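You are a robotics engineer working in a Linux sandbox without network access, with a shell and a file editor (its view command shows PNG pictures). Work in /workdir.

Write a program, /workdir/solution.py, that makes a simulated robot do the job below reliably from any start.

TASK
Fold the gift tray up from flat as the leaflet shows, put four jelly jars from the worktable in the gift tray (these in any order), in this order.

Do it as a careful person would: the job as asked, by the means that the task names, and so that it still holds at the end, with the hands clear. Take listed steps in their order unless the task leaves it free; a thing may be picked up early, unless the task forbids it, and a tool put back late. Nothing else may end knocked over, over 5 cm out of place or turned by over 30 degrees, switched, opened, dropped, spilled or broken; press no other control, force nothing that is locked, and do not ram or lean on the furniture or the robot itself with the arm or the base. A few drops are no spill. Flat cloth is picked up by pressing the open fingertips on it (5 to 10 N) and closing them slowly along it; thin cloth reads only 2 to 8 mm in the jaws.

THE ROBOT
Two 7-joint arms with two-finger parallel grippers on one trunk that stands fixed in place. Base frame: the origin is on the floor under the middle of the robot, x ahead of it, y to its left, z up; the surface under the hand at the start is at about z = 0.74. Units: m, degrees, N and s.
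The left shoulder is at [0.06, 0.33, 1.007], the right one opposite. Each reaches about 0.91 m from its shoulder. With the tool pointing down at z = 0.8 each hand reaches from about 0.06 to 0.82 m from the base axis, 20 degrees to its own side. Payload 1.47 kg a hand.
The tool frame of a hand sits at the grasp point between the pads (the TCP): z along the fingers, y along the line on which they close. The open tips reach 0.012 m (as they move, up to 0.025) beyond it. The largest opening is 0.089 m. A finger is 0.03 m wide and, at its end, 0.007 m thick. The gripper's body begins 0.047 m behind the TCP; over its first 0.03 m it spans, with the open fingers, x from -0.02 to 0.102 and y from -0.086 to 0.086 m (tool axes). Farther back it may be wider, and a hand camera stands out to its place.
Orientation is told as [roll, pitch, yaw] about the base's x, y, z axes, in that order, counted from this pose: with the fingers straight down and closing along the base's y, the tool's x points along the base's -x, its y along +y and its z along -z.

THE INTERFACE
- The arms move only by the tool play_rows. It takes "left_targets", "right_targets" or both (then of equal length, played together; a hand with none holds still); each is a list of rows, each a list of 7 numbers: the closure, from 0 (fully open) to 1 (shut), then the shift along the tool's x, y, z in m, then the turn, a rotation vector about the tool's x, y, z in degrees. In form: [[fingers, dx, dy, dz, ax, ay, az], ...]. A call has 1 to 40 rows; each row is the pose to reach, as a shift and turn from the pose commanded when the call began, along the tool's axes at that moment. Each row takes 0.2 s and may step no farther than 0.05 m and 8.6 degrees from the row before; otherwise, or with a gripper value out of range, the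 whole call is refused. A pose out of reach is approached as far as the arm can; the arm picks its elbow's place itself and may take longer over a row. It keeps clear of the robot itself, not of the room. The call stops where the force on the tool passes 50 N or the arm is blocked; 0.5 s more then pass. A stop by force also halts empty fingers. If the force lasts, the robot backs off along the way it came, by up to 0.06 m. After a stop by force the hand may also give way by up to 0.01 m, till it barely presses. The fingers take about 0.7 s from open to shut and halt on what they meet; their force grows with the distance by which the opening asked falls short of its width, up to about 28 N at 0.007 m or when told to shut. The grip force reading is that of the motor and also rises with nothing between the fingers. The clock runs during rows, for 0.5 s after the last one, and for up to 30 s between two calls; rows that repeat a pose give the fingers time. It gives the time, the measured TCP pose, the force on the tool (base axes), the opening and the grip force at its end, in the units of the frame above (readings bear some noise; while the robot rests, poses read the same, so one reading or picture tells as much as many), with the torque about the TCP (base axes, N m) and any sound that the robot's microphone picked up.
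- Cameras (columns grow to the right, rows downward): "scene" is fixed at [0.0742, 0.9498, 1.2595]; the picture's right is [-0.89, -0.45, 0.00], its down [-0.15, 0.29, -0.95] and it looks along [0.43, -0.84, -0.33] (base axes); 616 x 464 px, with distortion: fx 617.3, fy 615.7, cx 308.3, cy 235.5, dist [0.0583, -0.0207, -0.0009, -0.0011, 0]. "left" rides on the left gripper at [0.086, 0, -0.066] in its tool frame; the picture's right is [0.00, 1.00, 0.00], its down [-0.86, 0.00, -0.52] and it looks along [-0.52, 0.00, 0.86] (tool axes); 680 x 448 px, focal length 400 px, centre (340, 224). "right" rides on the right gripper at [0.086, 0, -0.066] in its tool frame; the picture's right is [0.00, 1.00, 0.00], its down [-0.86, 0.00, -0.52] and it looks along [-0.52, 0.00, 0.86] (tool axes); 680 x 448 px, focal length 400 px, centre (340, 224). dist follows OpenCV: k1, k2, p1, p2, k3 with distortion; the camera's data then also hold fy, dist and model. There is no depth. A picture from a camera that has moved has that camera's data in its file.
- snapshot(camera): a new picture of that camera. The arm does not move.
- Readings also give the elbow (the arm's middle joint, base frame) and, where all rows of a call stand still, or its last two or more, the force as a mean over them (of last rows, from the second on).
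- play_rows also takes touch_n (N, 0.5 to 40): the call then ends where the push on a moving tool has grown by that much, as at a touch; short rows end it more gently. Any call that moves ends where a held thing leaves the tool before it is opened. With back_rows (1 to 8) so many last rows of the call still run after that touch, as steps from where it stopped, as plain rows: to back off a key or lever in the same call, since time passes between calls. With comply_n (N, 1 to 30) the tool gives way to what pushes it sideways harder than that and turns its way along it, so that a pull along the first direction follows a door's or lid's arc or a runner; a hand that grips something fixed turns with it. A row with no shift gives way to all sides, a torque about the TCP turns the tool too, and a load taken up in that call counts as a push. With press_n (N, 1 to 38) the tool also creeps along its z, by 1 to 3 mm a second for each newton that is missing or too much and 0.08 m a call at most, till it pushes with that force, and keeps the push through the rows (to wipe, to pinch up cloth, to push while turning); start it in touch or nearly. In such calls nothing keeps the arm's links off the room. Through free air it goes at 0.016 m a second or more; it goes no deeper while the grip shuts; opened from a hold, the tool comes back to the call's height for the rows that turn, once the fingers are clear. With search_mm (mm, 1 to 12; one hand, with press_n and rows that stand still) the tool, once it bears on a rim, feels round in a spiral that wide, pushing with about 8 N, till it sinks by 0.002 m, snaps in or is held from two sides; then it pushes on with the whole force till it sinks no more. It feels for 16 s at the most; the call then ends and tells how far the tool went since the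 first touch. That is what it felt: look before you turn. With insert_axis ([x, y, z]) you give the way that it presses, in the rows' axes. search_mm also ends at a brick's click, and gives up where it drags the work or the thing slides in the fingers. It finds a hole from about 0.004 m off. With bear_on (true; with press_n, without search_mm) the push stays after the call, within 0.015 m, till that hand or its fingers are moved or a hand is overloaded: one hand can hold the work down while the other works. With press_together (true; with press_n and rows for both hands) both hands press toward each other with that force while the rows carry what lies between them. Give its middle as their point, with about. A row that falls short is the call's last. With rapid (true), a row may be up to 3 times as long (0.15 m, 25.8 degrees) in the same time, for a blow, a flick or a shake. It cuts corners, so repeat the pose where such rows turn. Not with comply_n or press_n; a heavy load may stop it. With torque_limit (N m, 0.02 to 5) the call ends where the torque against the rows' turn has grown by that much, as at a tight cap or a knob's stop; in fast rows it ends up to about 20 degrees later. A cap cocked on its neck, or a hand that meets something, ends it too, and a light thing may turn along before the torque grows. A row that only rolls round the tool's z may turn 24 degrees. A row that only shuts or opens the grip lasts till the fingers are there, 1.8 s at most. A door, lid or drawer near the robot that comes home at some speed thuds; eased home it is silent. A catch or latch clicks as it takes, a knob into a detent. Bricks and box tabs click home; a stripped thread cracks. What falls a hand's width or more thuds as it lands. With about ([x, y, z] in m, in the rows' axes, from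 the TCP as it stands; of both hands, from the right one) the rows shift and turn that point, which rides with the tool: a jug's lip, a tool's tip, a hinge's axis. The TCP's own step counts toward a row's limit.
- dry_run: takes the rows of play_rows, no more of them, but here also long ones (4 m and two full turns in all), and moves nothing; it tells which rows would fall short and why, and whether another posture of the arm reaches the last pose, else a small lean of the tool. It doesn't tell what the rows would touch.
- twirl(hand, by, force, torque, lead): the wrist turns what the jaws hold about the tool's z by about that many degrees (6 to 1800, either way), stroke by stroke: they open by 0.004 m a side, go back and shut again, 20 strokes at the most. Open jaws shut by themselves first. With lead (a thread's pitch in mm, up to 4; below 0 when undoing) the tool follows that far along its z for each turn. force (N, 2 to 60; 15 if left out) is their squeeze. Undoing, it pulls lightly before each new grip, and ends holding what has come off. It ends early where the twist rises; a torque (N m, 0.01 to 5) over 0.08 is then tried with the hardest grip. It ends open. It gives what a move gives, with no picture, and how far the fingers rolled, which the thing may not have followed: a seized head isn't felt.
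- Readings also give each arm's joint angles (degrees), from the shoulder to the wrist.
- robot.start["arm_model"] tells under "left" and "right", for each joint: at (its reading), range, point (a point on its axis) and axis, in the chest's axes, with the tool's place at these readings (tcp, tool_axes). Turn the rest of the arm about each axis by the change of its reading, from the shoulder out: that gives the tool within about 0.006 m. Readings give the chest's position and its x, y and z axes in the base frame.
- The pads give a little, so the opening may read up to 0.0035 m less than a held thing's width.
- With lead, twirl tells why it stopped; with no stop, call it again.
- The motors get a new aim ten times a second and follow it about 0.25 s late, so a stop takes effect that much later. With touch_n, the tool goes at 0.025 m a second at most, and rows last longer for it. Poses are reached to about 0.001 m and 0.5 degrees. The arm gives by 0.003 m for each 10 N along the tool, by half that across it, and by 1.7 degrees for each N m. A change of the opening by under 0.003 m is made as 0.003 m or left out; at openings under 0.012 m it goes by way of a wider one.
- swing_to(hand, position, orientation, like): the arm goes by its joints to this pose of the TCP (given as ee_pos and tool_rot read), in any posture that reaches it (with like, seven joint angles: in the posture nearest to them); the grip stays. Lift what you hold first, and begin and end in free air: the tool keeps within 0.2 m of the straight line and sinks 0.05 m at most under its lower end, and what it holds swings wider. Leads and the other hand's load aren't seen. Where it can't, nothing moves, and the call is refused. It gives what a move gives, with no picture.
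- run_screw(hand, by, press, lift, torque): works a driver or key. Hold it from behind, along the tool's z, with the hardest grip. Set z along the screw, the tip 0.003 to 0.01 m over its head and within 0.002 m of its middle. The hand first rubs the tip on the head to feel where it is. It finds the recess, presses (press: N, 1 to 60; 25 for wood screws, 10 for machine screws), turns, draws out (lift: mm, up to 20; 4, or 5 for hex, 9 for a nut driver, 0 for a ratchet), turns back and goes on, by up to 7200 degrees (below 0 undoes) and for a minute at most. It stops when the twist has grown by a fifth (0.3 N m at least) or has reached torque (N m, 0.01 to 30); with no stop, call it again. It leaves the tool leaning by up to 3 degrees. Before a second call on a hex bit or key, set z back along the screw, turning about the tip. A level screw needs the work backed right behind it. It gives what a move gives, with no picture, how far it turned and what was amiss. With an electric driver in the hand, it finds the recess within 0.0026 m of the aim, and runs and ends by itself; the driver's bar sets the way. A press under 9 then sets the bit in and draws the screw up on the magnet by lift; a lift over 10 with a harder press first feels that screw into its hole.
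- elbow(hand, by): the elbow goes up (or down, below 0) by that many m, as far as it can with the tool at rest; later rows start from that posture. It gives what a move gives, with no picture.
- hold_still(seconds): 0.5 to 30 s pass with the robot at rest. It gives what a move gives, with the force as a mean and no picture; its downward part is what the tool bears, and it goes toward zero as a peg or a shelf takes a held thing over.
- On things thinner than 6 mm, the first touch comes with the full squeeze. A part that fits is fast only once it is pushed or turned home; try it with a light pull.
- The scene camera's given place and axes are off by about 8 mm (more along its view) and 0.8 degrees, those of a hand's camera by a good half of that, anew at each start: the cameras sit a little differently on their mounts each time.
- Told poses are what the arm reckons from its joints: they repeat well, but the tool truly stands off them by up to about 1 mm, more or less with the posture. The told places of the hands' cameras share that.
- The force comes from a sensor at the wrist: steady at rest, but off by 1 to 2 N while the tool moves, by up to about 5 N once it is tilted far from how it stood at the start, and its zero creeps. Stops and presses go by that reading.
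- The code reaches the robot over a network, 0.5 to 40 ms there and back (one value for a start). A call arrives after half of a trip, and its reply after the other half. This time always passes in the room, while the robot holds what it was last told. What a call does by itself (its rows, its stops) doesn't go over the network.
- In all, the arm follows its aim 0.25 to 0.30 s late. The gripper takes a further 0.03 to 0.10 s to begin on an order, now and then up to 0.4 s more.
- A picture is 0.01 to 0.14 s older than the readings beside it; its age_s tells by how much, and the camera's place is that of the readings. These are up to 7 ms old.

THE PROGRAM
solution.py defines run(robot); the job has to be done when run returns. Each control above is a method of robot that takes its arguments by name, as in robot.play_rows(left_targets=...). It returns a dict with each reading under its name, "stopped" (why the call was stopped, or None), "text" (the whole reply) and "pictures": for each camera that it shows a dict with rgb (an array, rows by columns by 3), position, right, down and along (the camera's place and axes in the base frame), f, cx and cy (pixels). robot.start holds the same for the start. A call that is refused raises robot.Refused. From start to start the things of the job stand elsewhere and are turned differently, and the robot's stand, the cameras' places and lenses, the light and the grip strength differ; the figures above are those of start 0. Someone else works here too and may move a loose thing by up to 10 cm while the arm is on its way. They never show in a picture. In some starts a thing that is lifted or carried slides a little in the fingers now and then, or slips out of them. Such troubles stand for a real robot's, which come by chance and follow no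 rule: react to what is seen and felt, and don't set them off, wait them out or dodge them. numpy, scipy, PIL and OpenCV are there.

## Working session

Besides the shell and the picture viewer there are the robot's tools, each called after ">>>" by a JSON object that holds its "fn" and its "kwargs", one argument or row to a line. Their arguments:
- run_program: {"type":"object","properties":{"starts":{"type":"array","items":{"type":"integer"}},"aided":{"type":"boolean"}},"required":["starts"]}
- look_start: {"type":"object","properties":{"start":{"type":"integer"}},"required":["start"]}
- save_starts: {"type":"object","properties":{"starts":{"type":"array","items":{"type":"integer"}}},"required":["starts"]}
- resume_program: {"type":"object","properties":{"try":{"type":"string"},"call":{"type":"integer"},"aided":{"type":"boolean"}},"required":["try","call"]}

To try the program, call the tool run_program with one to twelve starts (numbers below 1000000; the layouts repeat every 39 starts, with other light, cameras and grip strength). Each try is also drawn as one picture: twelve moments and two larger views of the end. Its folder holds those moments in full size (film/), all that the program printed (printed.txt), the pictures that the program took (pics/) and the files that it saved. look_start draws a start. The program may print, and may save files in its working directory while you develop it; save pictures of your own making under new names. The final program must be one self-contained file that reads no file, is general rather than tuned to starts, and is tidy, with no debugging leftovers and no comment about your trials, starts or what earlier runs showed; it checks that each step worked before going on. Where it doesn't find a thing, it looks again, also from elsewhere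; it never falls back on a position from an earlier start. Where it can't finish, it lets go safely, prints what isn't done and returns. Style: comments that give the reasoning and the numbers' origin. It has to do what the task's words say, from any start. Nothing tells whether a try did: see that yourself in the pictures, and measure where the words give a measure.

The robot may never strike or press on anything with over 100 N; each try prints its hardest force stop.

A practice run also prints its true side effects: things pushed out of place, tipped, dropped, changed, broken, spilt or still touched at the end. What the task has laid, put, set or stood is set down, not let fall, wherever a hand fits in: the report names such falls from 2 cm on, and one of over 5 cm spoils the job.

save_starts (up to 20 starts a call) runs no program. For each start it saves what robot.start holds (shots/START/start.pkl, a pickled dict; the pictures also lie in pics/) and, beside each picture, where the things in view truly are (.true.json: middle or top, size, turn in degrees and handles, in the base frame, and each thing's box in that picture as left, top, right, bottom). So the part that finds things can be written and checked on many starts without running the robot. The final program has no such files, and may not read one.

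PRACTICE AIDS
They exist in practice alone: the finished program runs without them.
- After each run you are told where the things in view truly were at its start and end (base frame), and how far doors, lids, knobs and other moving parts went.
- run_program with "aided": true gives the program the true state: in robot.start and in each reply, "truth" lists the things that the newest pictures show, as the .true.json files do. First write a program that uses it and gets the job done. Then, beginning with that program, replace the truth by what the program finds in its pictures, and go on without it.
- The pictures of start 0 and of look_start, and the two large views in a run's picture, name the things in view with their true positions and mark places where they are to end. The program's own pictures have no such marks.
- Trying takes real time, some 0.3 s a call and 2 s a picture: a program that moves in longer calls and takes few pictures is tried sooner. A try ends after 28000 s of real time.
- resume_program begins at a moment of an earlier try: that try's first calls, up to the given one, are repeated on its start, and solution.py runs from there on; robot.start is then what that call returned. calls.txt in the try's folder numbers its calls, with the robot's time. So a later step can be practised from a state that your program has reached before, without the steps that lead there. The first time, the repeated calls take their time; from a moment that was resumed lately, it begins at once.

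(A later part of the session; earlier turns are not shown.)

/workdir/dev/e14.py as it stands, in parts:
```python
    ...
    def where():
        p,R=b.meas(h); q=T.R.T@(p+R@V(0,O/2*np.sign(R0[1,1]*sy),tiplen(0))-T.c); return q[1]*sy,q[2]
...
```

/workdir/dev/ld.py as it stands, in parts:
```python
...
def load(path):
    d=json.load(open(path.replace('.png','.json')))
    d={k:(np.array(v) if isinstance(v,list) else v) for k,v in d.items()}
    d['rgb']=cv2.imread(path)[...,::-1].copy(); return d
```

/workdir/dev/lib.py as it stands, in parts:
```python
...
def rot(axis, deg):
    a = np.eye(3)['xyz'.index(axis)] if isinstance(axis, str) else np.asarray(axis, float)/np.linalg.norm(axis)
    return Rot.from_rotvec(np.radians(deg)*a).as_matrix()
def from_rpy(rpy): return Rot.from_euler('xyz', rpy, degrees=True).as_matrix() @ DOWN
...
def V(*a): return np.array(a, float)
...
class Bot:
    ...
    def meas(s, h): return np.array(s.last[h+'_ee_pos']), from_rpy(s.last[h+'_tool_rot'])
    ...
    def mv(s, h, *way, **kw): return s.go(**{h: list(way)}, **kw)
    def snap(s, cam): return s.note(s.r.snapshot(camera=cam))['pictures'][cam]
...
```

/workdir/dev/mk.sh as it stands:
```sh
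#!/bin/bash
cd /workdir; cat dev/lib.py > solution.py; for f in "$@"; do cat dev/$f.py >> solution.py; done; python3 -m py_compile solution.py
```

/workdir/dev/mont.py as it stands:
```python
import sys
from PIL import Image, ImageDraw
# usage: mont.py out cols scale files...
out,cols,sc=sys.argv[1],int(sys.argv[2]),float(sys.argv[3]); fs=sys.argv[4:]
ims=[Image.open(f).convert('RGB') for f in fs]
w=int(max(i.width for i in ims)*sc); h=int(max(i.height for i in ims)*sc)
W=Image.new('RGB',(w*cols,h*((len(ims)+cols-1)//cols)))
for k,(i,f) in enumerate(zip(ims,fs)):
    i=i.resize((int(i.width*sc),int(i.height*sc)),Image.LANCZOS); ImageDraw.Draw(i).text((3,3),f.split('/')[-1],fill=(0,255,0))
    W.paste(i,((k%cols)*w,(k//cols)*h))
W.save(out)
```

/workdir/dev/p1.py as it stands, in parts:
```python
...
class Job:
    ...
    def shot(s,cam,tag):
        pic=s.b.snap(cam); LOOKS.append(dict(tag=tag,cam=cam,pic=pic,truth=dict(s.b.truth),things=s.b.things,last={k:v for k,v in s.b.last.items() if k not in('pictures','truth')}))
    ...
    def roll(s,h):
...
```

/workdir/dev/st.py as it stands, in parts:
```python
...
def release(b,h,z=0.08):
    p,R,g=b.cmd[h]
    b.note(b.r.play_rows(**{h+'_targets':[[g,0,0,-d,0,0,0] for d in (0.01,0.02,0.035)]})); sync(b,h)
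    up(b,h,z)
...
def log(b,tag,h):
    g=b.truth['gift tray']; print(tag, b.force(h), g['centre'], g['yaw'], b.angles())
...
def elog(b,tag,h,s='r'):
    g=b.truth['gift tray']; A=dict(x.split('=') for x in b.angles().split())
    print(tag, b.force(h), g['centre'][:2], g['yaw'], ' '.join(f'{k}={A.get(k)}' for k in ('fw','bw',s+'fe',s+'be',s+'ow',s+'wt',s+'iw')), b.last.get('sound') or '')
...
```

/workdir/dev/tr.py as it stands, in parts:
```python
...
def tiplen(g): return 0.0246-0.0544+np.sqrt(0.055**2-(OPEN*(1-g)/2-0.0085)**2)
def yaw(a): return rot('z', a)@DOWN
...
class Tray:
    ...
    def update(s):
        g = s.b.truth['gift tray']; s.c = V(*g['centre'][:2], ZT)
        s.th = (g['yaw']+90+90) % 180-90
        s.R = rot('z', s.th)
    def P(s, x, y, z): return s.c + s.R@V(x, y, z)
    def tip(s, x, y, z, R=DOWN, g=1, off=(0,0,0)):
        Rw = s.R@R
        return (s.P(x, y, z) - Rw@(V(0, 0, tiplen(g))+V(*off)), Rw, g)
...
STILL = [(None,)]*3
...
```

>>> {"fn": "run_program", "kwargs": {
  "starts": [0],
  "aided": true
}}

```text
start 0: the program ran to its end; ended at 300 s after 158 calls; force stops 0; side effects: gift is still touched; picture: runs/024_start0/film.png
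truly, at the start (base frame, m): gift tray middle [0.564, -0.047, 0.741], turned -91.0 degrees; jelly jar middle [0.733, 0.012, 0.768], turned -73.0 degrees; gift tray inside top [0.568, -0.047, 0.743], turned -91.0 degrees; jelly jar middle [0.806, -0.077, 0.768], turned -88.0 degrees; jelly jar middle [0.769, -0.182, 0.768], turned -62.0 degrees; jelly jar middle [0.72, -0.071, 0.768], turned -85.0 degrees; gift tray right front ear middle [0.47, -0.18, 0.741], turned to 0.0 degrees (shut 90.0, open 0.0); gift tray left front ear middle [0.474, 0.089, 0.741], turned to 0.0 degrees (shut 90.0, open 0.0); gift tray left wall top middle [0.567, 0.118, 0.741], turned to 0.0 degrees (shut 90.0, open 0.0); gift tray left outer wall middle [0.566, 0.088, 0.741], turned to 0.0 degrees (shut 90.0, open 0.0); gift tray right wall top middle [0.562, -0.212, 0.741], turned to 0.0 degrees (shut 90.0, open 0.0); gift tray left inner wall middle [0.567, 0.147, 0.741], turned to 0.0 degrees (shut 90.0, open 0.0); gift tray right inner wall middle [0.561, -0.241, 0.741], turned to 0.0 degrees (shut 90.0, open 0.0); gift tray right outer wall middle [0.562, -0.182, 0.741], turned to 0.0 degrees (shut 90.0, open 0.0); gift tray front wall middle [0.471, -0.046, 0.741], turned to 0.0 degrees (shut 90.0, open 0.0); gift tray left back ear middle [0.658, 0.086, 0.741], turned to 0.0 degrees (shut 90.0, open 0.0)
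truly, at the end (base frame, m): gift tray middle [0.451, 0.0, 0.741], turned -90.0 degrees; jelly jar middle [0.733, 0.012, 0.768], turned -73.0 degrees; gift tray inside top [0.455, 0.0, 0.743], turned -90.0 degrees; jelly jar middle [0.806, -0.077, 0.768], turned -88.0 degrees; jelly jar middle [0.769, -0.182, 0.768], turned -62.0 degrees; jelly jar middle [0.72, -0.071, 0.768], turned -85.0 degrees; gift tray left outer wall middle [0.451, 0.135, 0.742], turned to 0.1 degrees (shut 90.0, open 0.0); gift tray back wall middle [0.518, 0.0, 0.768], turned to 89.2 degrees (shut 90.0, open 0.0); gift tray front wall middle [0.384, 0.0, 0.768], turned to 87.4 degrees (shut 90.0, open 0.0); gift tray left back ear middle [0.538, 0.127, 0.767], turned to -41.0 degrees (shut 90.0, open 0.0); gift tray left wall top middle [0.451, 0.165, 0.742], turned to -0.0 degrees (shut 90.0, open 0.0); gift tray left front ear middle [0.369, 0.13, 0.766], turned to -30.4 degrees (shut 90.0, open 0.0); gift tray right wall top middle [0.451, -0.106, 0.795], turned to 79.6 degrees (shut 90.0, open 0.0); gift tray left inner wall middle [0.451, 0.194, 0.742], turned to -0.0 degrees (shut 90.0, open 0.0); gift tray right inner wall middle [0.451, -0.102, 0.77], turned to 99.5 degrees (shut 90.0, open 0.0); gift tray right front ear middle [0.413, -0.105, 0.768], turned to 89.6 degrees (shut 90.0, open 0.0)
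truly, parts that move: gift tray right front ear turns from 90 (shut) to 0 (open) degrees: 0 at the start, -55.3 to 149.5 on the way, 89.6 at the end; gift tray left front ear turns from 90 (shut) to 0 (open) degrees: 0 at the start, -55.3 to 0 on the way, -30.4 at the end; gift tray left wall top turns from 90 (shut) to 0 (open) degrees: 0 at the start, 0 to 0 on the way, -0 at the end; gift tray left outer wall turns from 90 (shut) to 0 (open) degrees: 0 at the start, 0 to 3.8 on the way, 0.1 at the end; gift tray right wall top turns from 90 (shut) to 0 (open) degrees: 0 at the start, 0 to 99.2 on the way, 79.6 at the end; gift tray left inner wall turns from 90 (shut) to 0 (open) degrees: 0 at the start, 0 to 0 on the way, -0 at the end; gift tray right inner wall turns from 90 (shut) to 0 (open) degrees: 0 at the start, 0 to 109.5 on the way, 99.5 at the end; gift tray right outer wall turns from 90 (shut) to 0 (open) degrees: 0 at the start, 0 to 90.5 on the way, 89.6 at the end
.4 18.1] [0.468, -0.001] -90.0 fw=92 bw=151 rfe=-30 rbe=-42 row=0 rwt=-0 riw=-0 
held [ 1.4 -1.8 12.3] [0.468, 0.0] -90.0 fw=92 bw=159 rfe=-30 rbe=-72 row=0 rwt=-0 riw=-0 
rest [ 0.  -0.2 -0.1] [0.468, -0.001] -90.0 fw=92 bw=95 rfe=-30 rbe=-41 row=0 rwt=-0 riw=-0 
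ear [-0.1 -0.3  0. ] [0.468, -0.001] -90.0 fw=92 bw=89 rfe=-30 rbe=90 row=-0 rwt=0 riw=0 
ear [ 0.   0.  -0.2] [0.468, -0.001] -90.0 fw=88 bw=89 rfe=89 rbe=90 row=-0 rwt=0 riw=0 
drag [0.462, 0.003, 0.741] -90.0 0 bw=89 fw=88 lbe=-41 lfe=-30 liw=-0 low=0 lwt=-0 rbe=90 rfe=89 riw=0 row=0 rwt=0
drag [0.45, 0.001, 0.741] -90.0 0 bw=89 fw=88 lbe=-41 lfe=-30 liw=-0 low=0 lwt=-0 rbe=90 rfe=89 riw=0 row=0 rwt=0
hold [-10.9   8.5  33.5] -> [-4.2  3.  32.6] [ 1.1 -0.1 -0.1]
overhang 0.02899999999999995
92 [ 0.2 -0.8  0.5] [0.451, 0.0] -90.0 fw=88 bw=89 rfe=89 rbe=90 row=86 rwt=6 riw=6 
130 [-0.2 -2.   1.4] [0.451, 0.0] -90.0 fw=88 bw=89 rfe=90 rbe=90 row=90 rwt=27 riw=13 
160 [-0.2 -1.7  2.2] [0.451, 0.0] -90.0 fw=88 bw=89 rfe=90 rbe=90 row=90 rwt=58 riw=13 
180 [0.9 0.1 2.2] [0.451, 0.0] -90.0 fw=88 bw=89 rfe=90 rbe=90 row=90 rwt=82 riw=12 
rest [ 0.  -0.2 -0.6] [0.451, 0.0] -90.0 fw=88 bw=89 rfe=89 rbe=90 row=52 rwt=49 riw=2 
b 0.0552 1 False [ 0.2 -0.7  0.7] [0.451, 0.0] -90.0 fw=88 bw=89 rfe=89 rbe=90 row=82 rwt=70 riw=4 
c 0.0508 0 False [-1.  -0.2  0.9] [0.451, 0.0] -90.0 fw=88 bw=89 rfe=89 rbe=90 row=88 rwt=75 riw=5 
d 0.0468 1 False [ 0.7 -0.3  0.9] [0.451, 0.0] -90.0 fw=88 bw=89 rfe=89 rbe=90 row=88 rwt=88 riw=7 
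e 0.0432 1 False [-0.6  1.5  2. ] [0.451, 0.0] -90.0 fw=88 bw=89 rfe=89 rbe=90 row=88 rwt=99 riw=11 
f 0.0404 1 False [-0.5  0.   3.4] [0.451, 0.0] -90.0 fw=88 bw=89 rfe=89 rbe=90 row=88 rwt=99 riw=25 
g 0.0367 0 False [0.4 0.9 2.7] [0.451, 0.0] -90.0 fw=88 bw=89 rfe=89 rbe=90 row=88 rwt=99 riw=40 
h 0.0300 1 False [0.5 1.2 1.8] [0.451, 0.0] -90.0 fw=88 bw=89 rfe=90 rbe=90 row=89 rwt=98 riw=53 
i 0.0236 4 False [-0.7  1.1  2.4] [0.451, 0.0] -90.0 fw=88 bw=89 rfe=90 rbe=90 row=89 rwt=98 riw=61 
j 0.0216 20 False [-0.1  4.2  1.6] [0.451, 0.0] -90.0 fw=88 bw=89 rfe=90 rbe=90 row=89 rwt=91 riw=72 
k 0.0132 14 False [-0.1  2.3  4.1] [0.451, 0.0] -90.0 fw=88 bw=89 rfe=90 rbe=90 row=89 rwt=71 riw=103 
l 0.0092 28 False [-1.5 -0.9  6.5] [0.451, 0.0] -90.0 fw=87 bw=89 rfe=90 rbe=90 row=90 rwt=71 riw=110 
open 0.0264 0 False [-0.1 -0.1 -0.3] [0.451, 0.0] -90.0 fw=87 bw=89 rfe=90 rbe=90 row=90 rwt=79 riw=100 
rest [ 0.1 -0.2  0. ] [0.451, 0.0] -90.0 fw=87 bw=89 rfe=90 rbe=90 row=90 rwt=80 riw=100
```

```bash
cd /workdir; python3 - <<'EOF'
import pickle
L=pickle.load(open('runs/024_start0/looks.pkl','rb'))
for l in L[-6:]: print(l['tag'],[ (k,v) for k,v in l['last'].items() if not k.startswith(('left_','right_','chest','text'))])
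print(L[-3]['last']['text'][-600:])
print([ (k,type(v)) for k,v in L[-1]['pic'].items()])
EOF
python3 dev/mont.py dev/m0.png 3 0.66 $(ls runs/024_start0/pics/*right.png | tail -9); head -c 1300 runs/024_start0/printed.txt
```

```text
roll [('stopped', None), ('t', 292.7), ("right joints allow a turn about the tool's z of", [310.0, -70.0])]
roll [('stopped', None), ('t', 293.4), ("right joints allow a turn about the tool's z of", [310.0, -70.0])]
roll [('stopped', None), ('t', 294.9), ("right joints allow a turn about the tool's z of", [310.0, -70.0])]
roll [('stopped', None), ('t', 296.1), ("right joints allow a turn about the tool's z of", [310.0, -70.0])]
roll [('stopped', None), ('t', 298.0), ("right joints allow a turn about the tool's z of", [310.0, -70.0])]
rolled [('stopped', None), ('t', 299.9), ("right joints allow a turn about the tool's z of", [320.0, -70.0])]
les: [25.4, 21.2, 8.5, 127.0, -5.4, 31.3, 37.8]
left_elbow: [0.1961, 0.2569, 1.2611]
right_ee_pos: [0.4513, -0.1049, 0.7815]
right_tool_rot: [0.0, 0.1, 0.0]
right_ft_force: [-1.5, -0.9, 6.5]
right_mean force: [-0.75, 0.13, 4.92]
right_wrist_torque: [0.05, 0.11, 0.1]
right_opening: 0.0092
right_finger_force: 28.0
right_joint angles: [149.8, -30.6, -120.1, 129.9, -41.4, 41.6, -120.7]
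right_elbow: [0.2311, -0.3771, 1.246]
right joints allow a turn about the tool's z of: [310.0, -70.0]
chest position: [-0.0006, -0.0002, 1.0072]
chest axes: [[1.0, 0.0, 0.0007], [0.0, 1.0, 0.0], [-0.0007, 0.0, 1.0]]
[('position', <class 'numpy.ndarray'>), ('right', <class 'numpy.ndarray'>), ('down', <class 'numpy.ndarray'>), ('along', <class 'numpy.ndarray'>), ('f', <class 'float'>), ('cx', <class 'float'>), ('cy', <class 'float'>), ('age_s', <class 'float'>), ('rgb', <class 'numpy.ndarray'>)]
drag [0.564, -0.047, 0.741] -91.0 0 fw=0 lbe=0 lfe=0 liw=0 low=0 lwt=0 rfe=0 riw=0 row=0 rwt=0
drag [0.462, -0.007, 0.741] -91.0 0 bw=0 fw=0 lbe=0 lfe=0 liw=0 low=0 lwt=-0 rbe=0 rfe=0 riw=-0 row=0 rwt=0
drag [0.459, -0.003, 0.741] -90.0 0 bw=0 fw=0 lbe=0 lfe=0 liw=0 low=0 lwt=-0 rbe=0 rfe=0 riw=-0 row=0 rwt=0
hold [-7.4  3.6 22.9] -> [-3.   1.9 24.1] [ 1.9 -2.1 -0.7]
hold [-12.2   7.5  34.9] -> [-3.   2.3 32.6] [ 1.4 -0.9 -0.4]
over 161 felt 149.6 [-11.2  -2.2  15.3] [0.468, 0.0] -90.0 fw=149 bw=27 rfe=-33 rbe=0 row=0 rwt=-0 riw=-0 
held [-5.2  0.5  7.1] [0.468, 0.0] -90.0 fw=154 bw=27 rfe=-55 rbe=0 row=0 rwt=-0 riw=-0 
rest [-0.2  0.7  0.2] [0.468, 0.0] -90.0 fw=92 bw=27 rfe=-30 rbe=0 row=0 rwt=-0 riw=-0 
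  OFF right [0.0047 0.0005 0.0085] [ 3.  -1.4 11.4] ['chest axes']
  OFF right [0.0058 0.0007 0.012 ] [ 4.1 -2.6 16.3] ['chest axes']
  OFF right [0.006  0.0008 0.0135] [ 2.9 -2.4 19.2] ['chest axes']
  OFF right [0.0049 0.0011 0.0129] [ 2.5 -2.4 18.1] ['chest axes']
over 172 felt 151.8 [ 2.5 -2.4 18.1] [0.468, -0.001] -90.0 fw=92 bw=151 rfe=-30 rbe=-42 row=0 rwt=-0 riw=-0 
held [ 1.4 -1.8 12.3] [0.468, 0.0] -90.0 fw=92 bw=159 rfe=-30 rbe=-72 row=0 rwt=-0 riw=-0 
rest [ 0.  -0.2 -0.1] [0.468, -0.001] -90.0 fw=92 bw=95 rfe=-30 rbe=-41 row=0 rwt=-0 riw=-0 
ear [-0.1 -0.3  0. ] [0
```

View /workdir/dev/m0.png

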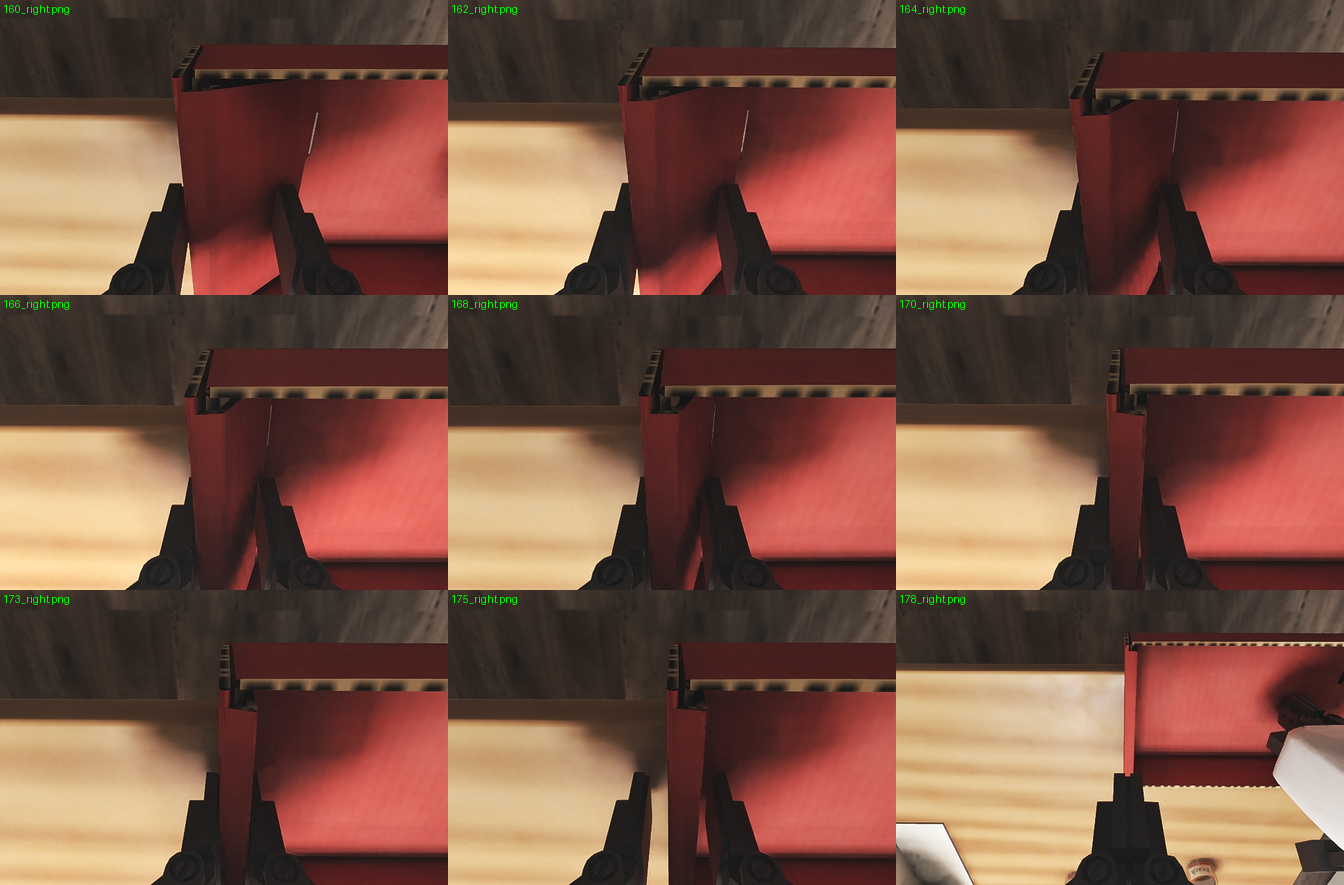

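```bash
cd /workdir; tail -12 runs/024_start0/calls.txt | tr '\n' ';'; cat > dev/e15.py <<'EOF'
def run(robot):
    j=Job(robot); b=j.b; T=j.T; j.yaw=dict(left=180,right=0); h='right'; sy=-1; R0=yaw(0)
    def odd(): return [(k,v) for k,v in b.last.items() if not k.startswith(('left_','right_','chest','text','truth','pictures','right joints'))]
    R=rot('x',-35)@R0
    b.mv(h,T.tip(0.0,-0.07,0.09,yaw(0),1)); j.shot(h,'a')
    b.mv(h,T.tip(0,-0.1,0.08,R0,1),T.tip(0,-0.099,0.061,R0,1))
    for N in (3,6,10,15,22):
        b.mv(h,*STILL,press_n=N); b.snap(h); elog(b,N,h); print(odd(), b.meas(h)[0])
    release(b,h); b.snap(h); elog(b,'rest',h)
    b.mv(h,T.tip(-0.01,-0.06,0.065,R0,1)); j.shot(h,'a')
EOF
dev/mk.sh tr st p1 e15
```

```text
147 293.4 s play_rows;148 293.4 s snapshot;149 294.9 s play_rows;150 294.9 s snapshot;151 296.1 s play_rows;152 296.1 s snapshot;153 298.0 s play_rows;154 298.0 s snapshot;155 299.0 s play_rows;156 299.9 s play_rows;157 299.9 s snapshot;158 299.9 s snapshot;
```

>>> {"fn": "resume_program", "kwargs": {
  "try": "024_start0",
  "call": 156,
  "aided": true
}}

```text
start 0: the program ran to its end; ended at 311 s after 19 calls; force stops 0; side effects: gift is still touched; picture: runs/025_start0/film.png
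truly, at the start (base frame, m): gift tray middle [0.564, -0.047, 0.741], turned -91.0 degrees; jelly jar middle [0.733, 0.012, 0.768], turned -73.0 degrees; gift tray inside top [0.568, -0.047, 0.743], turned -91.0 degrees; jelly jar middle [0.806, -0.077, 0.768], turned -88.0 degrees; jelly jar middle [0.769, -0.182, 0.768], turned -62.0 degrees; jelly jar middle [0.72, -0.071, 0.768], turned -85.0 degrees; gift tray right front ear middle [0.47, -0.18, 0.741], turned to 0.0 degrees (shut 90.0, open 0.0); gift tray left front ear middle [0.474, 0.089, 0.741], turned to 0.0 degrees (shut 90.0, open 0.0); gift tray left wall top middle [0.567, 0.118, 0.741], turned to 0.0 degrees (shut 90.0, open 0.0); gift tray left outer wall middle [0.566, 0.088, 0.741], turned to 0.0 degrees (shut 90.0, open 0.0); gift tray right wall top middle [0.562, -0.212, 0.741], turned to 0.0 degrees (shut 90.0, open 0.0); gift tray left inner wall middle [0.567, 0.147, 0.741], turned to 0.0 degrees (shut 90.0, open 0.0); gift tray right inner wall middle [0.561, -0.241, 0.741], turned to 0.0 degrees (shut 90.0, open 0.0); gift tray right outer wall middle [0.562, -0.182, 0.741], turned to 0.0 degrees (shut 90.0, open 0.0); gift tray front wall middle [0.471, -0.046, 0.741], turned to 0.0 degrees (shut 90.0, open 0.0); gift tray left back ear middle [0.658, 0.086, 0.741], turned to 0.0 degrees (shut 90.0, open 0.0)
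truly, at the end (base frame, m): gift tray middle [0.452, 0.0, 0.741], turned -90.0 degrees; jelly jar middle [0.733, 0.012, 0.768], turned -73.0 degrees; gift tray inside top [0.456, 0.0, 0.743], turned -90.0 degrees; jelly jar middle [0.806, -0.077, 0.768], turned -88.0 degrees; jelly jar middle [0.769, -0.182, 0.768], turned -62.0 degrees; jelly jar middle [0.72, -0.071, 0.768], turned -85.0 degrees; gift tray right wall top middle [0.452, -0.106, 0.794], turned to 93.8 degrees (shut 90.0, open 0.0); gift tray right inner wall middle [0.452, -0.102, 0.768], turned to 85.4 degrees (shut 90.0, open 0.0); gift tray right outer wall middle [0.452, -0.109, 0.768], turned to 89.5 degrees (shut 90.0, open 0.0); gift tray left outer wall middle [0.452, 0.135, 0.742], turned to 0.0 degrees (shut 90.0, open 0.0); gift tray right front ear middle [0.414, -0.106, 0.768], turned to 89.6 degrees (shut 90.0, open 0.0); gift tray back wall middle [0.518, 0.0, 0.768], turned to 89.2 degrees (shut 90.0, open 0.0); gift tray right back ear middle [0.489, -0.106, 0.767], turned to 89.6 degrees (shut 90.0, open 0.0); gift tray front wall middle [0.384, 0.0, 0.768], turned to 88.1 degrees (shut 90.0, open 0.0); gift tray left back ear middle [0.538, 0.127, 0.767], turned to -41.0 degrees (shut 90.0, open 0.0); gift tray left wall top middle [0.452, 0.164, 0.742], turned to -0.0 degrees (shut 90.0, open 0.0)
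truly, parts that move: gift tray right front ear turns from 90 (shut) to 0 (open) degrees: 0 at the start, -55.3 to 149.5 on the way, 89.6 at the end; gift tray left front ear turns from 90 (shut) to 0 (open) degrees: 0 at the start, -55.3 to 0 on the way, -30.4 at the end; gift tray left wall top turns from 90 (shut) to 0 (open) degrees: 0 at the start, 0 to 0 on the way, -0 at the end; gift tray left outer wall turns from 90 (shut) to 0 (open) degrees: 0 at the start, 0 to 3.8 on the way, 0 at the end; gift tray right wall top turns from 90 (shut) to 0 (open) degrees: 0 at the start, 0 to 99.2 on the way, 93.8 at the end; gift tray left inner wall turns from 90 (shut) to 0 (open) degrees: 0 at the start, 0 to 0 on the way, -0 at the end; gift tray right inner wall turns from 90 (shut) to 0 (open) degrees: 0 at the start, 0 to 109.5 on the way, 85.4 at the end; gift tray right outer wall turns from 90 (shut) to 0 (open) degrees: 0 at the start, 0 to 90.5 on the way, 89.5 at the end
3 [-0.1 -0.1 -0.1] [0.451, 0.0] -90.0 fw=87 bw=89 rfe=90 rbe=90 row=90 rwt=80 riw=99 
[('stopped', None), ('t', 303.2)] [ 0.4493 -0.0988  0.8216]
6 [-2.1 -1.3  6.6] [0.452, 0.0] -90.0 fw=88 bw=89 rfe=90 rbe=90 row=90 rwt=81 riw=99 
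[('stopped', None), ('t', 304.3), ('heard', 'click, click')] [ 0.4498 -0.0978  0.8205]
10 [-3.4 -2.2 10.5] [0.452, 0.0] -90.0 fw=88 bw=89 rfe=90 rbe=90 row=90 rwt=82 riw=97 
[('stopped', None), ('t', 305.5)] [ 0.45   -0.0977  0.8201]
15 [-4.4 -2.6 13.9] [0.452, 0.0] -90.0 fw=88 bw=89 rfe=90 rbe=90 row=90 rwt=90 riw=89 
[('stopped', None), ('t', 306.6)] [ 0.4501 -0.0974  0.8188]
22 [-6.6 -4.1 23.5] [0.452, 0.0] -90.0 fw=88 bw=89 rfe=90 rbe=90 row=90 rwt=94 riw=86 
[('stopped', None), ('t', 307.8)] [ 0.4502 -0.0972  0.8179]
rest [ 0.  -0.1 -0.4] [0.452, 0.0] -90.0 fw=88 bw=89 rfe=90 rbe=90 row=90 rwt=94 riw=85
```

```bash
cd /workdir
python3 dev/mont.py dev/m0.png 5 0.42 $(for s in 1 2 3 5 8 11 13 17 19 22 25 28 31 34 37; do echo shots/$s/pics/000_left.png; done) $(for s in 1 5 13 22 31 3 8 17 28 37; do echo shots/$s/pics/000_scene.png; done); cat dev/top.py dev/ld.py
```

```text
import pickle,json,numpy as np,cv2,sys
def proj(pic,P):
    d=P-pic['position']; x=d@pic['right']; y=d@pic['down']; z=np.maximum(d@pic['along'],1e-3)
    x=x/z;y=y/z
    if 'dist' in pic:
        k1,k2,p1,p2,k3=pic['dist']; r2=x*x+y*y; f=1+k1*r2+k2*r2*r2
        x,y=np.where(r2<1,x*f+2*p1*x*y+p2*(r2+2*x*x),9),y*f+p1*(r2+2*y*y)+2*p2*x*y
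    return pic['f']*x+pic['cx'],pic.get('fy',pic['f'])*y+pic['cy']
def top(pic,res=0.004,z=0.74):
    xs=np.arange(1.05,0.25,-res); ys=np.arange(0.55,-0.55,-res)
    X,Y=np.meshgrid(xs,ys,indexing='ij'); u,v=proj(pic,np.dstack([X,Y,X*0+z]))
    return cv2.remap(pic['rgb'],u.astype('f4'),v.astype('f4'),cv2.INTER_LINEAR)
if __name__=='__main__':
    ims=[]
    for s in range(39):
        st=pickle.load(open(f'shots/{s}/start.pkl','rb')); im=top(st['pictures']['scene']).copy()
        for x in (0.3,0.4,0.5): cv2.line(im,(0,int((1.05-x)/0.004)),(12,int((1.05-x)/0.004)),(0,255,0))
        for x in (0.4,): cv2.line(im,(0,int((1.05-x)/0.004)),(275,int((1.05-x)/0.004)),(0,155,0))
        cv2.putText(im,str(s),(2,14),0,0.5,(0,255,255),1); ims.append(im)
    ims+= [ims[0]*0]*3
    cv2.imwrite('dev/a.png',np.vstack([np.hstack(ims[i*7:i*7+7]) for i in range(6)])[...,::-1])
import json,numpy as np,cv2
def load(path):
    d=json.load(open(path.replace('.png','.json')))
    d={k:(np.array(v) if isinstance(v,list) else v) for k,v in d.items()}
    d['rgb']=cv2.imread(path)[...,::-1].copy(); return d
```

View /workdir/dev/m0.png

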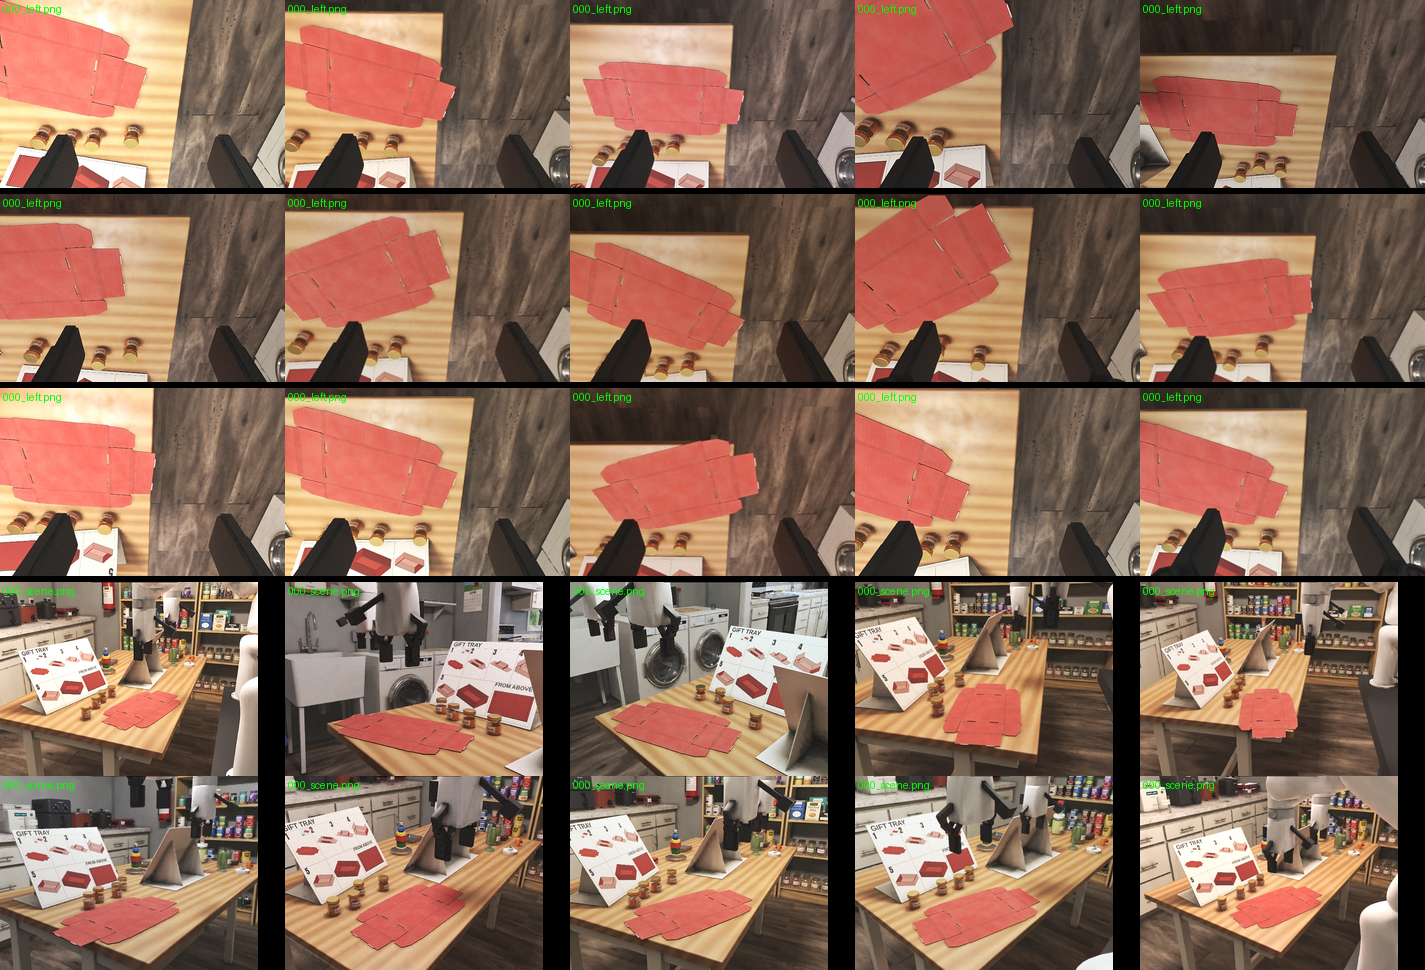

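```bash
cd /workdir; cat > dev/vis.py <<'EOF'
from scipy.optimize import least_squares
from scipy.ndimage import map_coordinates
D=dict(card=0.003,hx=0.0664,wx=0.1198,wy=0.1065,ey=0.105,hy=0.1082,top=0.1613,inn=0.168,tip=0.217,ow=0.067,iw0=0.063,iw1=0.060,
       e0=0.116,e1x=0.1125,e1y=0.1435,e2x=0.100,e3y=0.166,e3x=0.0715,e4x=0.0685,e4y=0.163,s0=0.099,s1=0.104,sa=0.021,sb=0.048)
def rotvec(v):
    a=np.linalg.norm(v)
    if a<1e-12: return np.eye(3)
    x,y,z=v/a; K=np.array([[0,-z,y],[z,0,-x],[-y,x,0]])
    return np.eye(3)+np.sin(a)*K+(1-np.cos(a))*K@K
def blank():
    """name -> (parent, hinge point, direction, outline, creased sides)"""
    d=D; P={'base':(None,None,None,[(d['hx'],-d['hy']),(d['hx'],d['hy']),(-d['hx'],d['hy']),(-d['hx'],-d['hy'])],(0,1,2,3))}
    for sx in (-1,1):
        P['wall',sx]=('base',(sx*d['hx'],0),(sx,0),[(sx*x,y) for x,y in [(d['hx'],d['wy']),(d['hx'],-d['wy']),(d['wx'],-d['wy']),(d['wx'],d['wy'])]],(0,1,3))
        for sy in (-1,1):
            o=[(d['e4x'],d['ey']),(d['e0'],d['ey']),(d['e1x'],d['e1y']),(d['e2x'],d['e3y']),(d['e3x'],d['e3y']),(d['e4x'],d['e4y'])]
            P['ear',sx,sy]=(('wall',sx),(0,sy*d['ey']),(0,sy),[(sx*x,sy*y) for x,y in o],(0,))
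    for sy in (-1,1):
        parent='base'
        for name,y0,y1,w0,w1 in (('outer',d['hy'],d['top'],d['ow'],d['ow']),('top',d['top'],d['inn'],d['ow'],d['ow']),('inner',d['inn'],d['tip'],d['iw0'],d['iw1'])):
            P[name,sy]=(parent,(0,sy*y0),(0,sy),[(-w0,sy*y0),(w0,sy*y0),(w1,sy*y1),(-w1,sy*y1)],(0,) if name=='inner' else (0,2)); parent=(name,sy)
    return P
def prepare():
    global PANELS,SAMPLES,PLANES
    PANELS=blank(); SAMPLES={}; PLANES={}
    for name,(_,_,_,outline,creased) in PANELS.items():
        a=np.array(outline,float); b=np.roll(a,-1,0); t=(b-a)/np.linalg.norm(b-a,axis=1)[:,None]
        n=np.c_[t[:,1],-t[:,0],0*t[:,0]]; n*=np.sign(np.sum(n[:,:2]*(a-a.mean(0)),1))[:,None]
        PLANES[name]=(np.r_[[[0,0,1],[0,0,-1]],n],np.r_[D['card'],0,np.sum(n[:,:2]*a,1)],np.array([1,1]+[k in creased for k in range(len(a))]))
        sides=[(p,q,z) for p,q in zip(a,b) for z in (0,D['card'])]
        if name=='base':
            for sx in (-1,1):
                for sy in (-1,1):
                    c=np.array([(D['sa'],D['s0']),(D['sb'],D['s0']),(D['sb'],D['s1']),(D['sa'],D['s1'])])*(sx,sy)
                    sides+=[(p,q,D['card']) for p,q in zip(c,np.roll(c,-1,0))]
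        pts=[]
        for p,q,z in sides:
            L=np.linalg.norm(q-p); k=COUNT.setdefault((name,len(pts)),max(1,int(L/0.004)))
            pts+=[[*(p+(q-p)*(i+1)/(k+1)),z,*(q-p)/L,0] for i in range(k)]
        SAMPLES[name]=np.array(pts)
COUNT={}
prepare()
def frames(st):
    F={}
    for name,(parent,h,e,_,_) in PANELS.items():
        if parent is None: F[name]=(rotvec(V(0,0,np.radians(st['turn']))),V(st['x'],st['y'],st['z'])); continue
        R0,t0=F[parent]; R=rotvec(np.radians(st[name])*V(e[1],-e[0],0)); c=V(*h,D['card']/2)
        F[name]=(R0@R,t0+R0@(c-R@c))
    return F
def redness(rgb):
    l=np.log(cv2.GaussianBlur(rgb.astype('f4'),(0,0),0.6)+6)
    return np.clip((l[...,0]-2*l[...,1]+l[...,2]-0.05)/0.55,0,1)
class View:
    def __init__(s,pic,hand,boxes=()):
        s.pic=pic; s.hand=hand; s.boxes=boxes; s.red=redness(pic['rgb']); s.told=(np.c_[pic['right'],pic['down'],pic['along']],np.array(pic['position'])); s.mount(np.zeros(6))
    def mount(s,m):
        R,p=s.told; s.R=R@rotvec(m[3:]); s.p=p+R@m[:3]
    def project(s,P):
        q=(P-s.p)@s.R; z=np.maximum(q[...,2:],1e-3); xy=q[...,:2]/z; pic=s.pic
        if 'dist' in pic:
            k1,k2=pic['dist'][:2]; r2=np.minimum(np.sum(xy*xy,-1,keepdims=True),1); xy=xy*(1+k1*r2+k2*r2*r2)
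        return xy*(pic['f'],pic.get('fy',pic['f']))+(pic['cx'],pic['cy'])+PIXOFF,z[...,0]
    def rays(s,uv):
        pic=s.pic; return np.c_[(uv-PIXOFF-(pic['cx'],pic['cy']))/pic['f'],np.ones(len(uv))]@s.R.T
PIXOFF=-0.5
def enter(o,d,normals,offsets):
    den=d@normals.T; den[np.abs(den)<1e-12]=1e-12; t=(offsets-normals@o)/den
    tin=np.where(den<0,t,-np.inf); side=tin.argmax(1); t0=tin.max(1)
    return np.where((t0<np.where(den>0,t,np.inf).min(1))&(t0>0),t0,np.inf),side
BOX=np.r_[np.eye(3),-np.eye(3)]
def cast(view,F,uv):
    rays=view.rays(uv); depth=np.full(len(uv),np.inf); label=np.zeros(len(uv),int)
    for name,(R,t) in F.items():
        normals,offsets,red=PLANES[name]; o=R.T@(view.p-t); d=rays@R
        z,side=enter(o,d,normals,offsets); hit=z<depth; r=red[side].copy()
        if name=='base':
            q=np.abs(o+d*np.where(hit,z,0)[:,None]); r[(q[:,0]>D['sa'])&(q[:,0]<D['sb'])&(q[:,1]>D['s0'])&(q[:,1]<D['s1'])]=0
        depth[hit]=z[hit]; label[hit]=r[hit]
    for R,t,lo,hi in view.boxes:
        z,_=enter(R.T@(view.p-t),rays@R,BOX,np.r_[hi,-lo]); hit=z<depth; depth[hit]=z[hit]; label[hit]=-1
    return label,depth
def edge_points(F):
    return np.concatenate([np.c_[SAMPLES[n][:,:3]@R.T+t,SAMPLES[n][:,3:]@R.T] for n,(R,t) in F.items()])
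def expected(view,F):
    E=edge_points(F); uv,z=view.project(E[:,:3]); t=view.project(E[:,:3]+0.001*E[:,3:])[0]-uv
    L=np.linalg.norm(t,axis=1); n=t[:,::-1]*(1,-1)/np.maximum(L,1e-9)[:,None]; H,W=view.red.shape
    i=np.flatnonzero((uv>3).all(1)&(uv<(W-4,H-4)).all(1)&(z>0.03)&(L>0.3*view.pic['f']*0.001/z))
    (la,za),(lb,zb)=cast(view,F,uv[i]+1.2*n[i]),cast(view,F,uv[i]-1.2*n[i])
    ok=(la>=0)&(lb>=0)&(la!=lb)&(np.minimum(za,zb)>z[i]-0.004); i=i[ok]
    return i,uv[i],n[i]*(la-lb)[ok,None]
def steps(view,uv,n,reach):
    s=np.arange(-reach-2,reach+2.1,0.5); P=uv[:,None]+s[:,None]*n[:,None]
    prof=map_coordinates(view.red,[P[...,1],P[...,0]],order=1,mode='nearest')
    k=len(s)-8; w=sum(prof[:,4+j:4+j+k]-prof[:,4-j:4-j+k] for j in (1,2,3,4))/4
    return s[4:-4],w
def match(view,F,reach):
    i,uv,n=expected(view,F); s,w=steps(view,uv,n,reach)
    peak=(w[:,1:-1]>=w[:,:-2])&(w[:,1:-1]>w[:,2:])
    k=1+np.argmax(peak*np.minimum(w[:,1:-1],0.6)*(1-0.4*np.abs(s[1:-1])/reach),1); r=np.arange(len(i))
    a,b,c=w[r,k-1],w[r,k],w[r,k+1]; off=s[k]+0.25*np.clip((a-c)/np.minimum(a-2*b+c,-1e-6),-1,1)
    ok=(b>0.3)&peak[r,k-1]
    return i[ok],(uv+off[:,None]*n)[ok],n[ok],len(i)
def fit(views,st,free,mounts,calibrate=(),reaches=(16,8,4,3)):
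    """free: name -> prior sigma"""
    st=dict(st); names=list(free); prior=np.array([st[k] for k in names]+[0]*6*len(calibrate),float)
    sigma=np.array([free[k] for k in names]+([0.005]*3+[0.008]*3)*len(calibrate))
    def unpack(v):
        x=prior+v*sigma; st.update(zip(names,x))
        for j,h in enumerate(calibrate): mounts[h]=x[len(names)+6*j:][:6]
        for view in views: view.mount(mounts[view.hand])
        return frames(st)
    v=(np.r_[[st[k] for k in names],[m for h in calibrate for m in mounts[h]]]-prior)/sigma
    for reach in reaches:
        F=unpack(v); M=[match(view,F,reach) for view in views]
        def residual(v):
            E=edge_points(unpack(v))[:,:3]
            return np.concatenate([np.sum((view.project(E[i])[0]-uv)*n,1) for view,(i,uv,n,_) in zip(views,M)])
        soft=max(0.6,reach/5)
        def robust(v):
            r=residual(v); return np.r_[np.sign(r)*soft*np.sqrt(np.log1p((r/soft)**2)),v]
        v=least_squares(robust,v,method='lm',max_nfev=12*(len(v)+1),x_scale=1.0).x
    r=residual(v); good=np.abs(r)<1.5
    return st,good.sum()/max(1,sum(m[3] for m in M)),good.sum(),np.sqrt(np.mean(r[good]**2))
def hand_boxes(p,R,opening):
    o=opening/2; tip=tiplen(1-opening/OPEN); B=[]
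    for lo,hi in ((o-0.002,o+0.015),(-o-0.015,-o+0.002)): B.append((R,p,V(-0.018,lo,-0.02),V(0.018,hi,tip+0.003)))
    for lo,hi in ((o-0.002,o+0.042),(-o-0.042,-o+0.002)): B.append((R,p,V(-0.02,lo,-0.06),V(0.02,hi,tip-0.033)))
    B.append((R,p,V(-0.045,-0.06,-0.3),V(0.045,0.06,-0.047)))
    return B
EOF
cat > dev/vt.py <<'EOF'
import pickle,sys
exec(open('dev/lib.py').read()+open('dev/tr.py').read()+open('dev/vis.py').read())
SY={'left':1,'right':-1}; SX={'front':-1,'back':1}
def truth_state(tr):
    g=tr['gift tray']; st=dict(x=g['centre'][0],y=g['centre'][1],z=0.74,turn=(g['yaw']+180)%180-90)
    for k in PANELS:
        if k!='base': st[k]=0.0
    flip=-1 if g['yaw']>0 else 1
    for n,t in tr.items():
        if 'now' not in t: continue
        w=n.split()[2:]; c=rot('z',-st['turn'])@(V(*t['pivot'])-V(st['x'],st['y'],0)); sx,sy=int(np.sign(c[0])),int(np.sign(c[1]))
        k=('ear',sx,sy) if w[-1]=='ear' else ('top',sy) if w[-1]=='top' else (w[1],sy) if len(w)==3 else ('wall',sx)
        st[k]=t['now']
    return st
def boxes(last): return [b for h in SY for b in hand_boxes(np.array(last[h+'_ee_pos']),from_rpy(last[h+'_tool_rot']),last[h+'_opening'])]
def draw(view,st,scale=1):
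    im=cv2.resize(view.pic['rgb'][...,::-1],None,fx=scale,fy=scale); i,uv,n=expected(view,frames(st)); j=set(match(view,frames(st),2)[0])
    for k,p in zip(i,uv): cv2.circle(im,tuple(np.round(((p+0.5)*scale-0.5)*8).astype(int)),6,(0,255,0) if k in j else (255,100,0),-1,cv2.LINE_AA,3)
    return im
def grid(ims,cols,out,scale=1):
    ims=[cv2.resize(i,None,fx=scale,fy=scale,interpolation=cv2.INTER_AREA) for i in ims]; ims+=[ims[0]*0]*(-len(ims)%cols)
    cv2.imwrite(out,np.vstack([np.hstack(ims[i:i+cols]) for i in range(0,len(ims),cols)]))
POSE=dict(x=0.02,y=0.02,turn=5)
EOF
cat > dev/t1.py <<'EOF'
exec(open('dev/vt.py').read())
import time
L=pickle.load(open('runs/024_start0/looks.pkl','rb')); mounts={'right':np.zeros(6)}; ims=[]
for l in L:
    if l['tag'] in ('roll','raise','wall100','ear150','wall150'): continue
    v=View(l['pic'],'right',boxes(l['last'])); s0=truth_state(l['truth']); t=time.time()
    st,q,n,rms=fit([v],s0,dict(POSE,**{}) ,mounts,calibrate=('right',))
    print(l['tag'],'%.2f %d %.2f'%(q,n,rms),np.array([st[k]-s0[k] for k in POSE])*(1000,1000,1),mounts['right']*1000,'%.1fs'%(time.time()-t)); ims.append(draw(v,st))
grid([ims[i] for i in (0,1,3,5,7,9,10)][:6],2,'dev/a.png')
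EOF
python3 dev/t1.py
```

```text
pinned 0.72 216 0.68 [-0.2833 -0.9302 -0.0377] [ -0.0552  -0.616    0.9818   7.6712 -11.2085  -6.7983] 0.2s
creased 0.69 161 0.63 [-0.7557 -1.1345  0.5577] [-0.0688 -0.9316  1.4294  1.7761 -9.4175 -5.6382] 0.2s
prewall 0.73 142 0.64 [-2.7579  0.0856  0.6392] [ -0.002   -1.0773   1.4476   0.113  -13.0737  -7.7444] 0.2s
wallrest 0.92 159 0.68 [ 0.3341 -0.3847  0.2427] [ -0.0243   0.0474  -0.0379   9.6972 -14.6897  -8.9825] 0.2s
prewall 0.78 285 0.66 [ 1.175   4.1841 -0.2257] [-0.2596  1.8031 -3.1355 14.6137  3.4232  2.088 ] 0.2s
wallrest 0.76 240 0.66 [ 0.3756  4.4501 -0.3803] [-0.2746  1.7715 -2.9747 15.1386  2.5172  1.5554] 0.2s
ear 0.74 242 0.69 [ 0.77    4.635  -0.5152] [-0.2907  1.6962 -2.8974 13.8904  3.2981  1.9672] 0.2s
ear 0.86 234 0.64 [ 4.0107  5.3446 -0.2216] [-0.3357 -1.6424  2.2343 -9.1245  4.4849  2.6875] 0.2s
preend 0.87 236 0.68 [ 3.5364  4.924  -0.0963] [-0.3086 -1.5999  2.2296 -8.3636  4.417   2.6663] 0.2s
raised 0.75 254 0.62 [ 3.1025  4.6367 -0.3328] [-1.2409 -1.179   1.5719 -1.221   3.6449  1.4423] 0.2s
rolled 0.95 120 0.54 [3.3453 1.9479 0.0435] [-0.1199  0.0739 -0.5211 -2.7297 -6.7268 -4.1476] 0.1s
```

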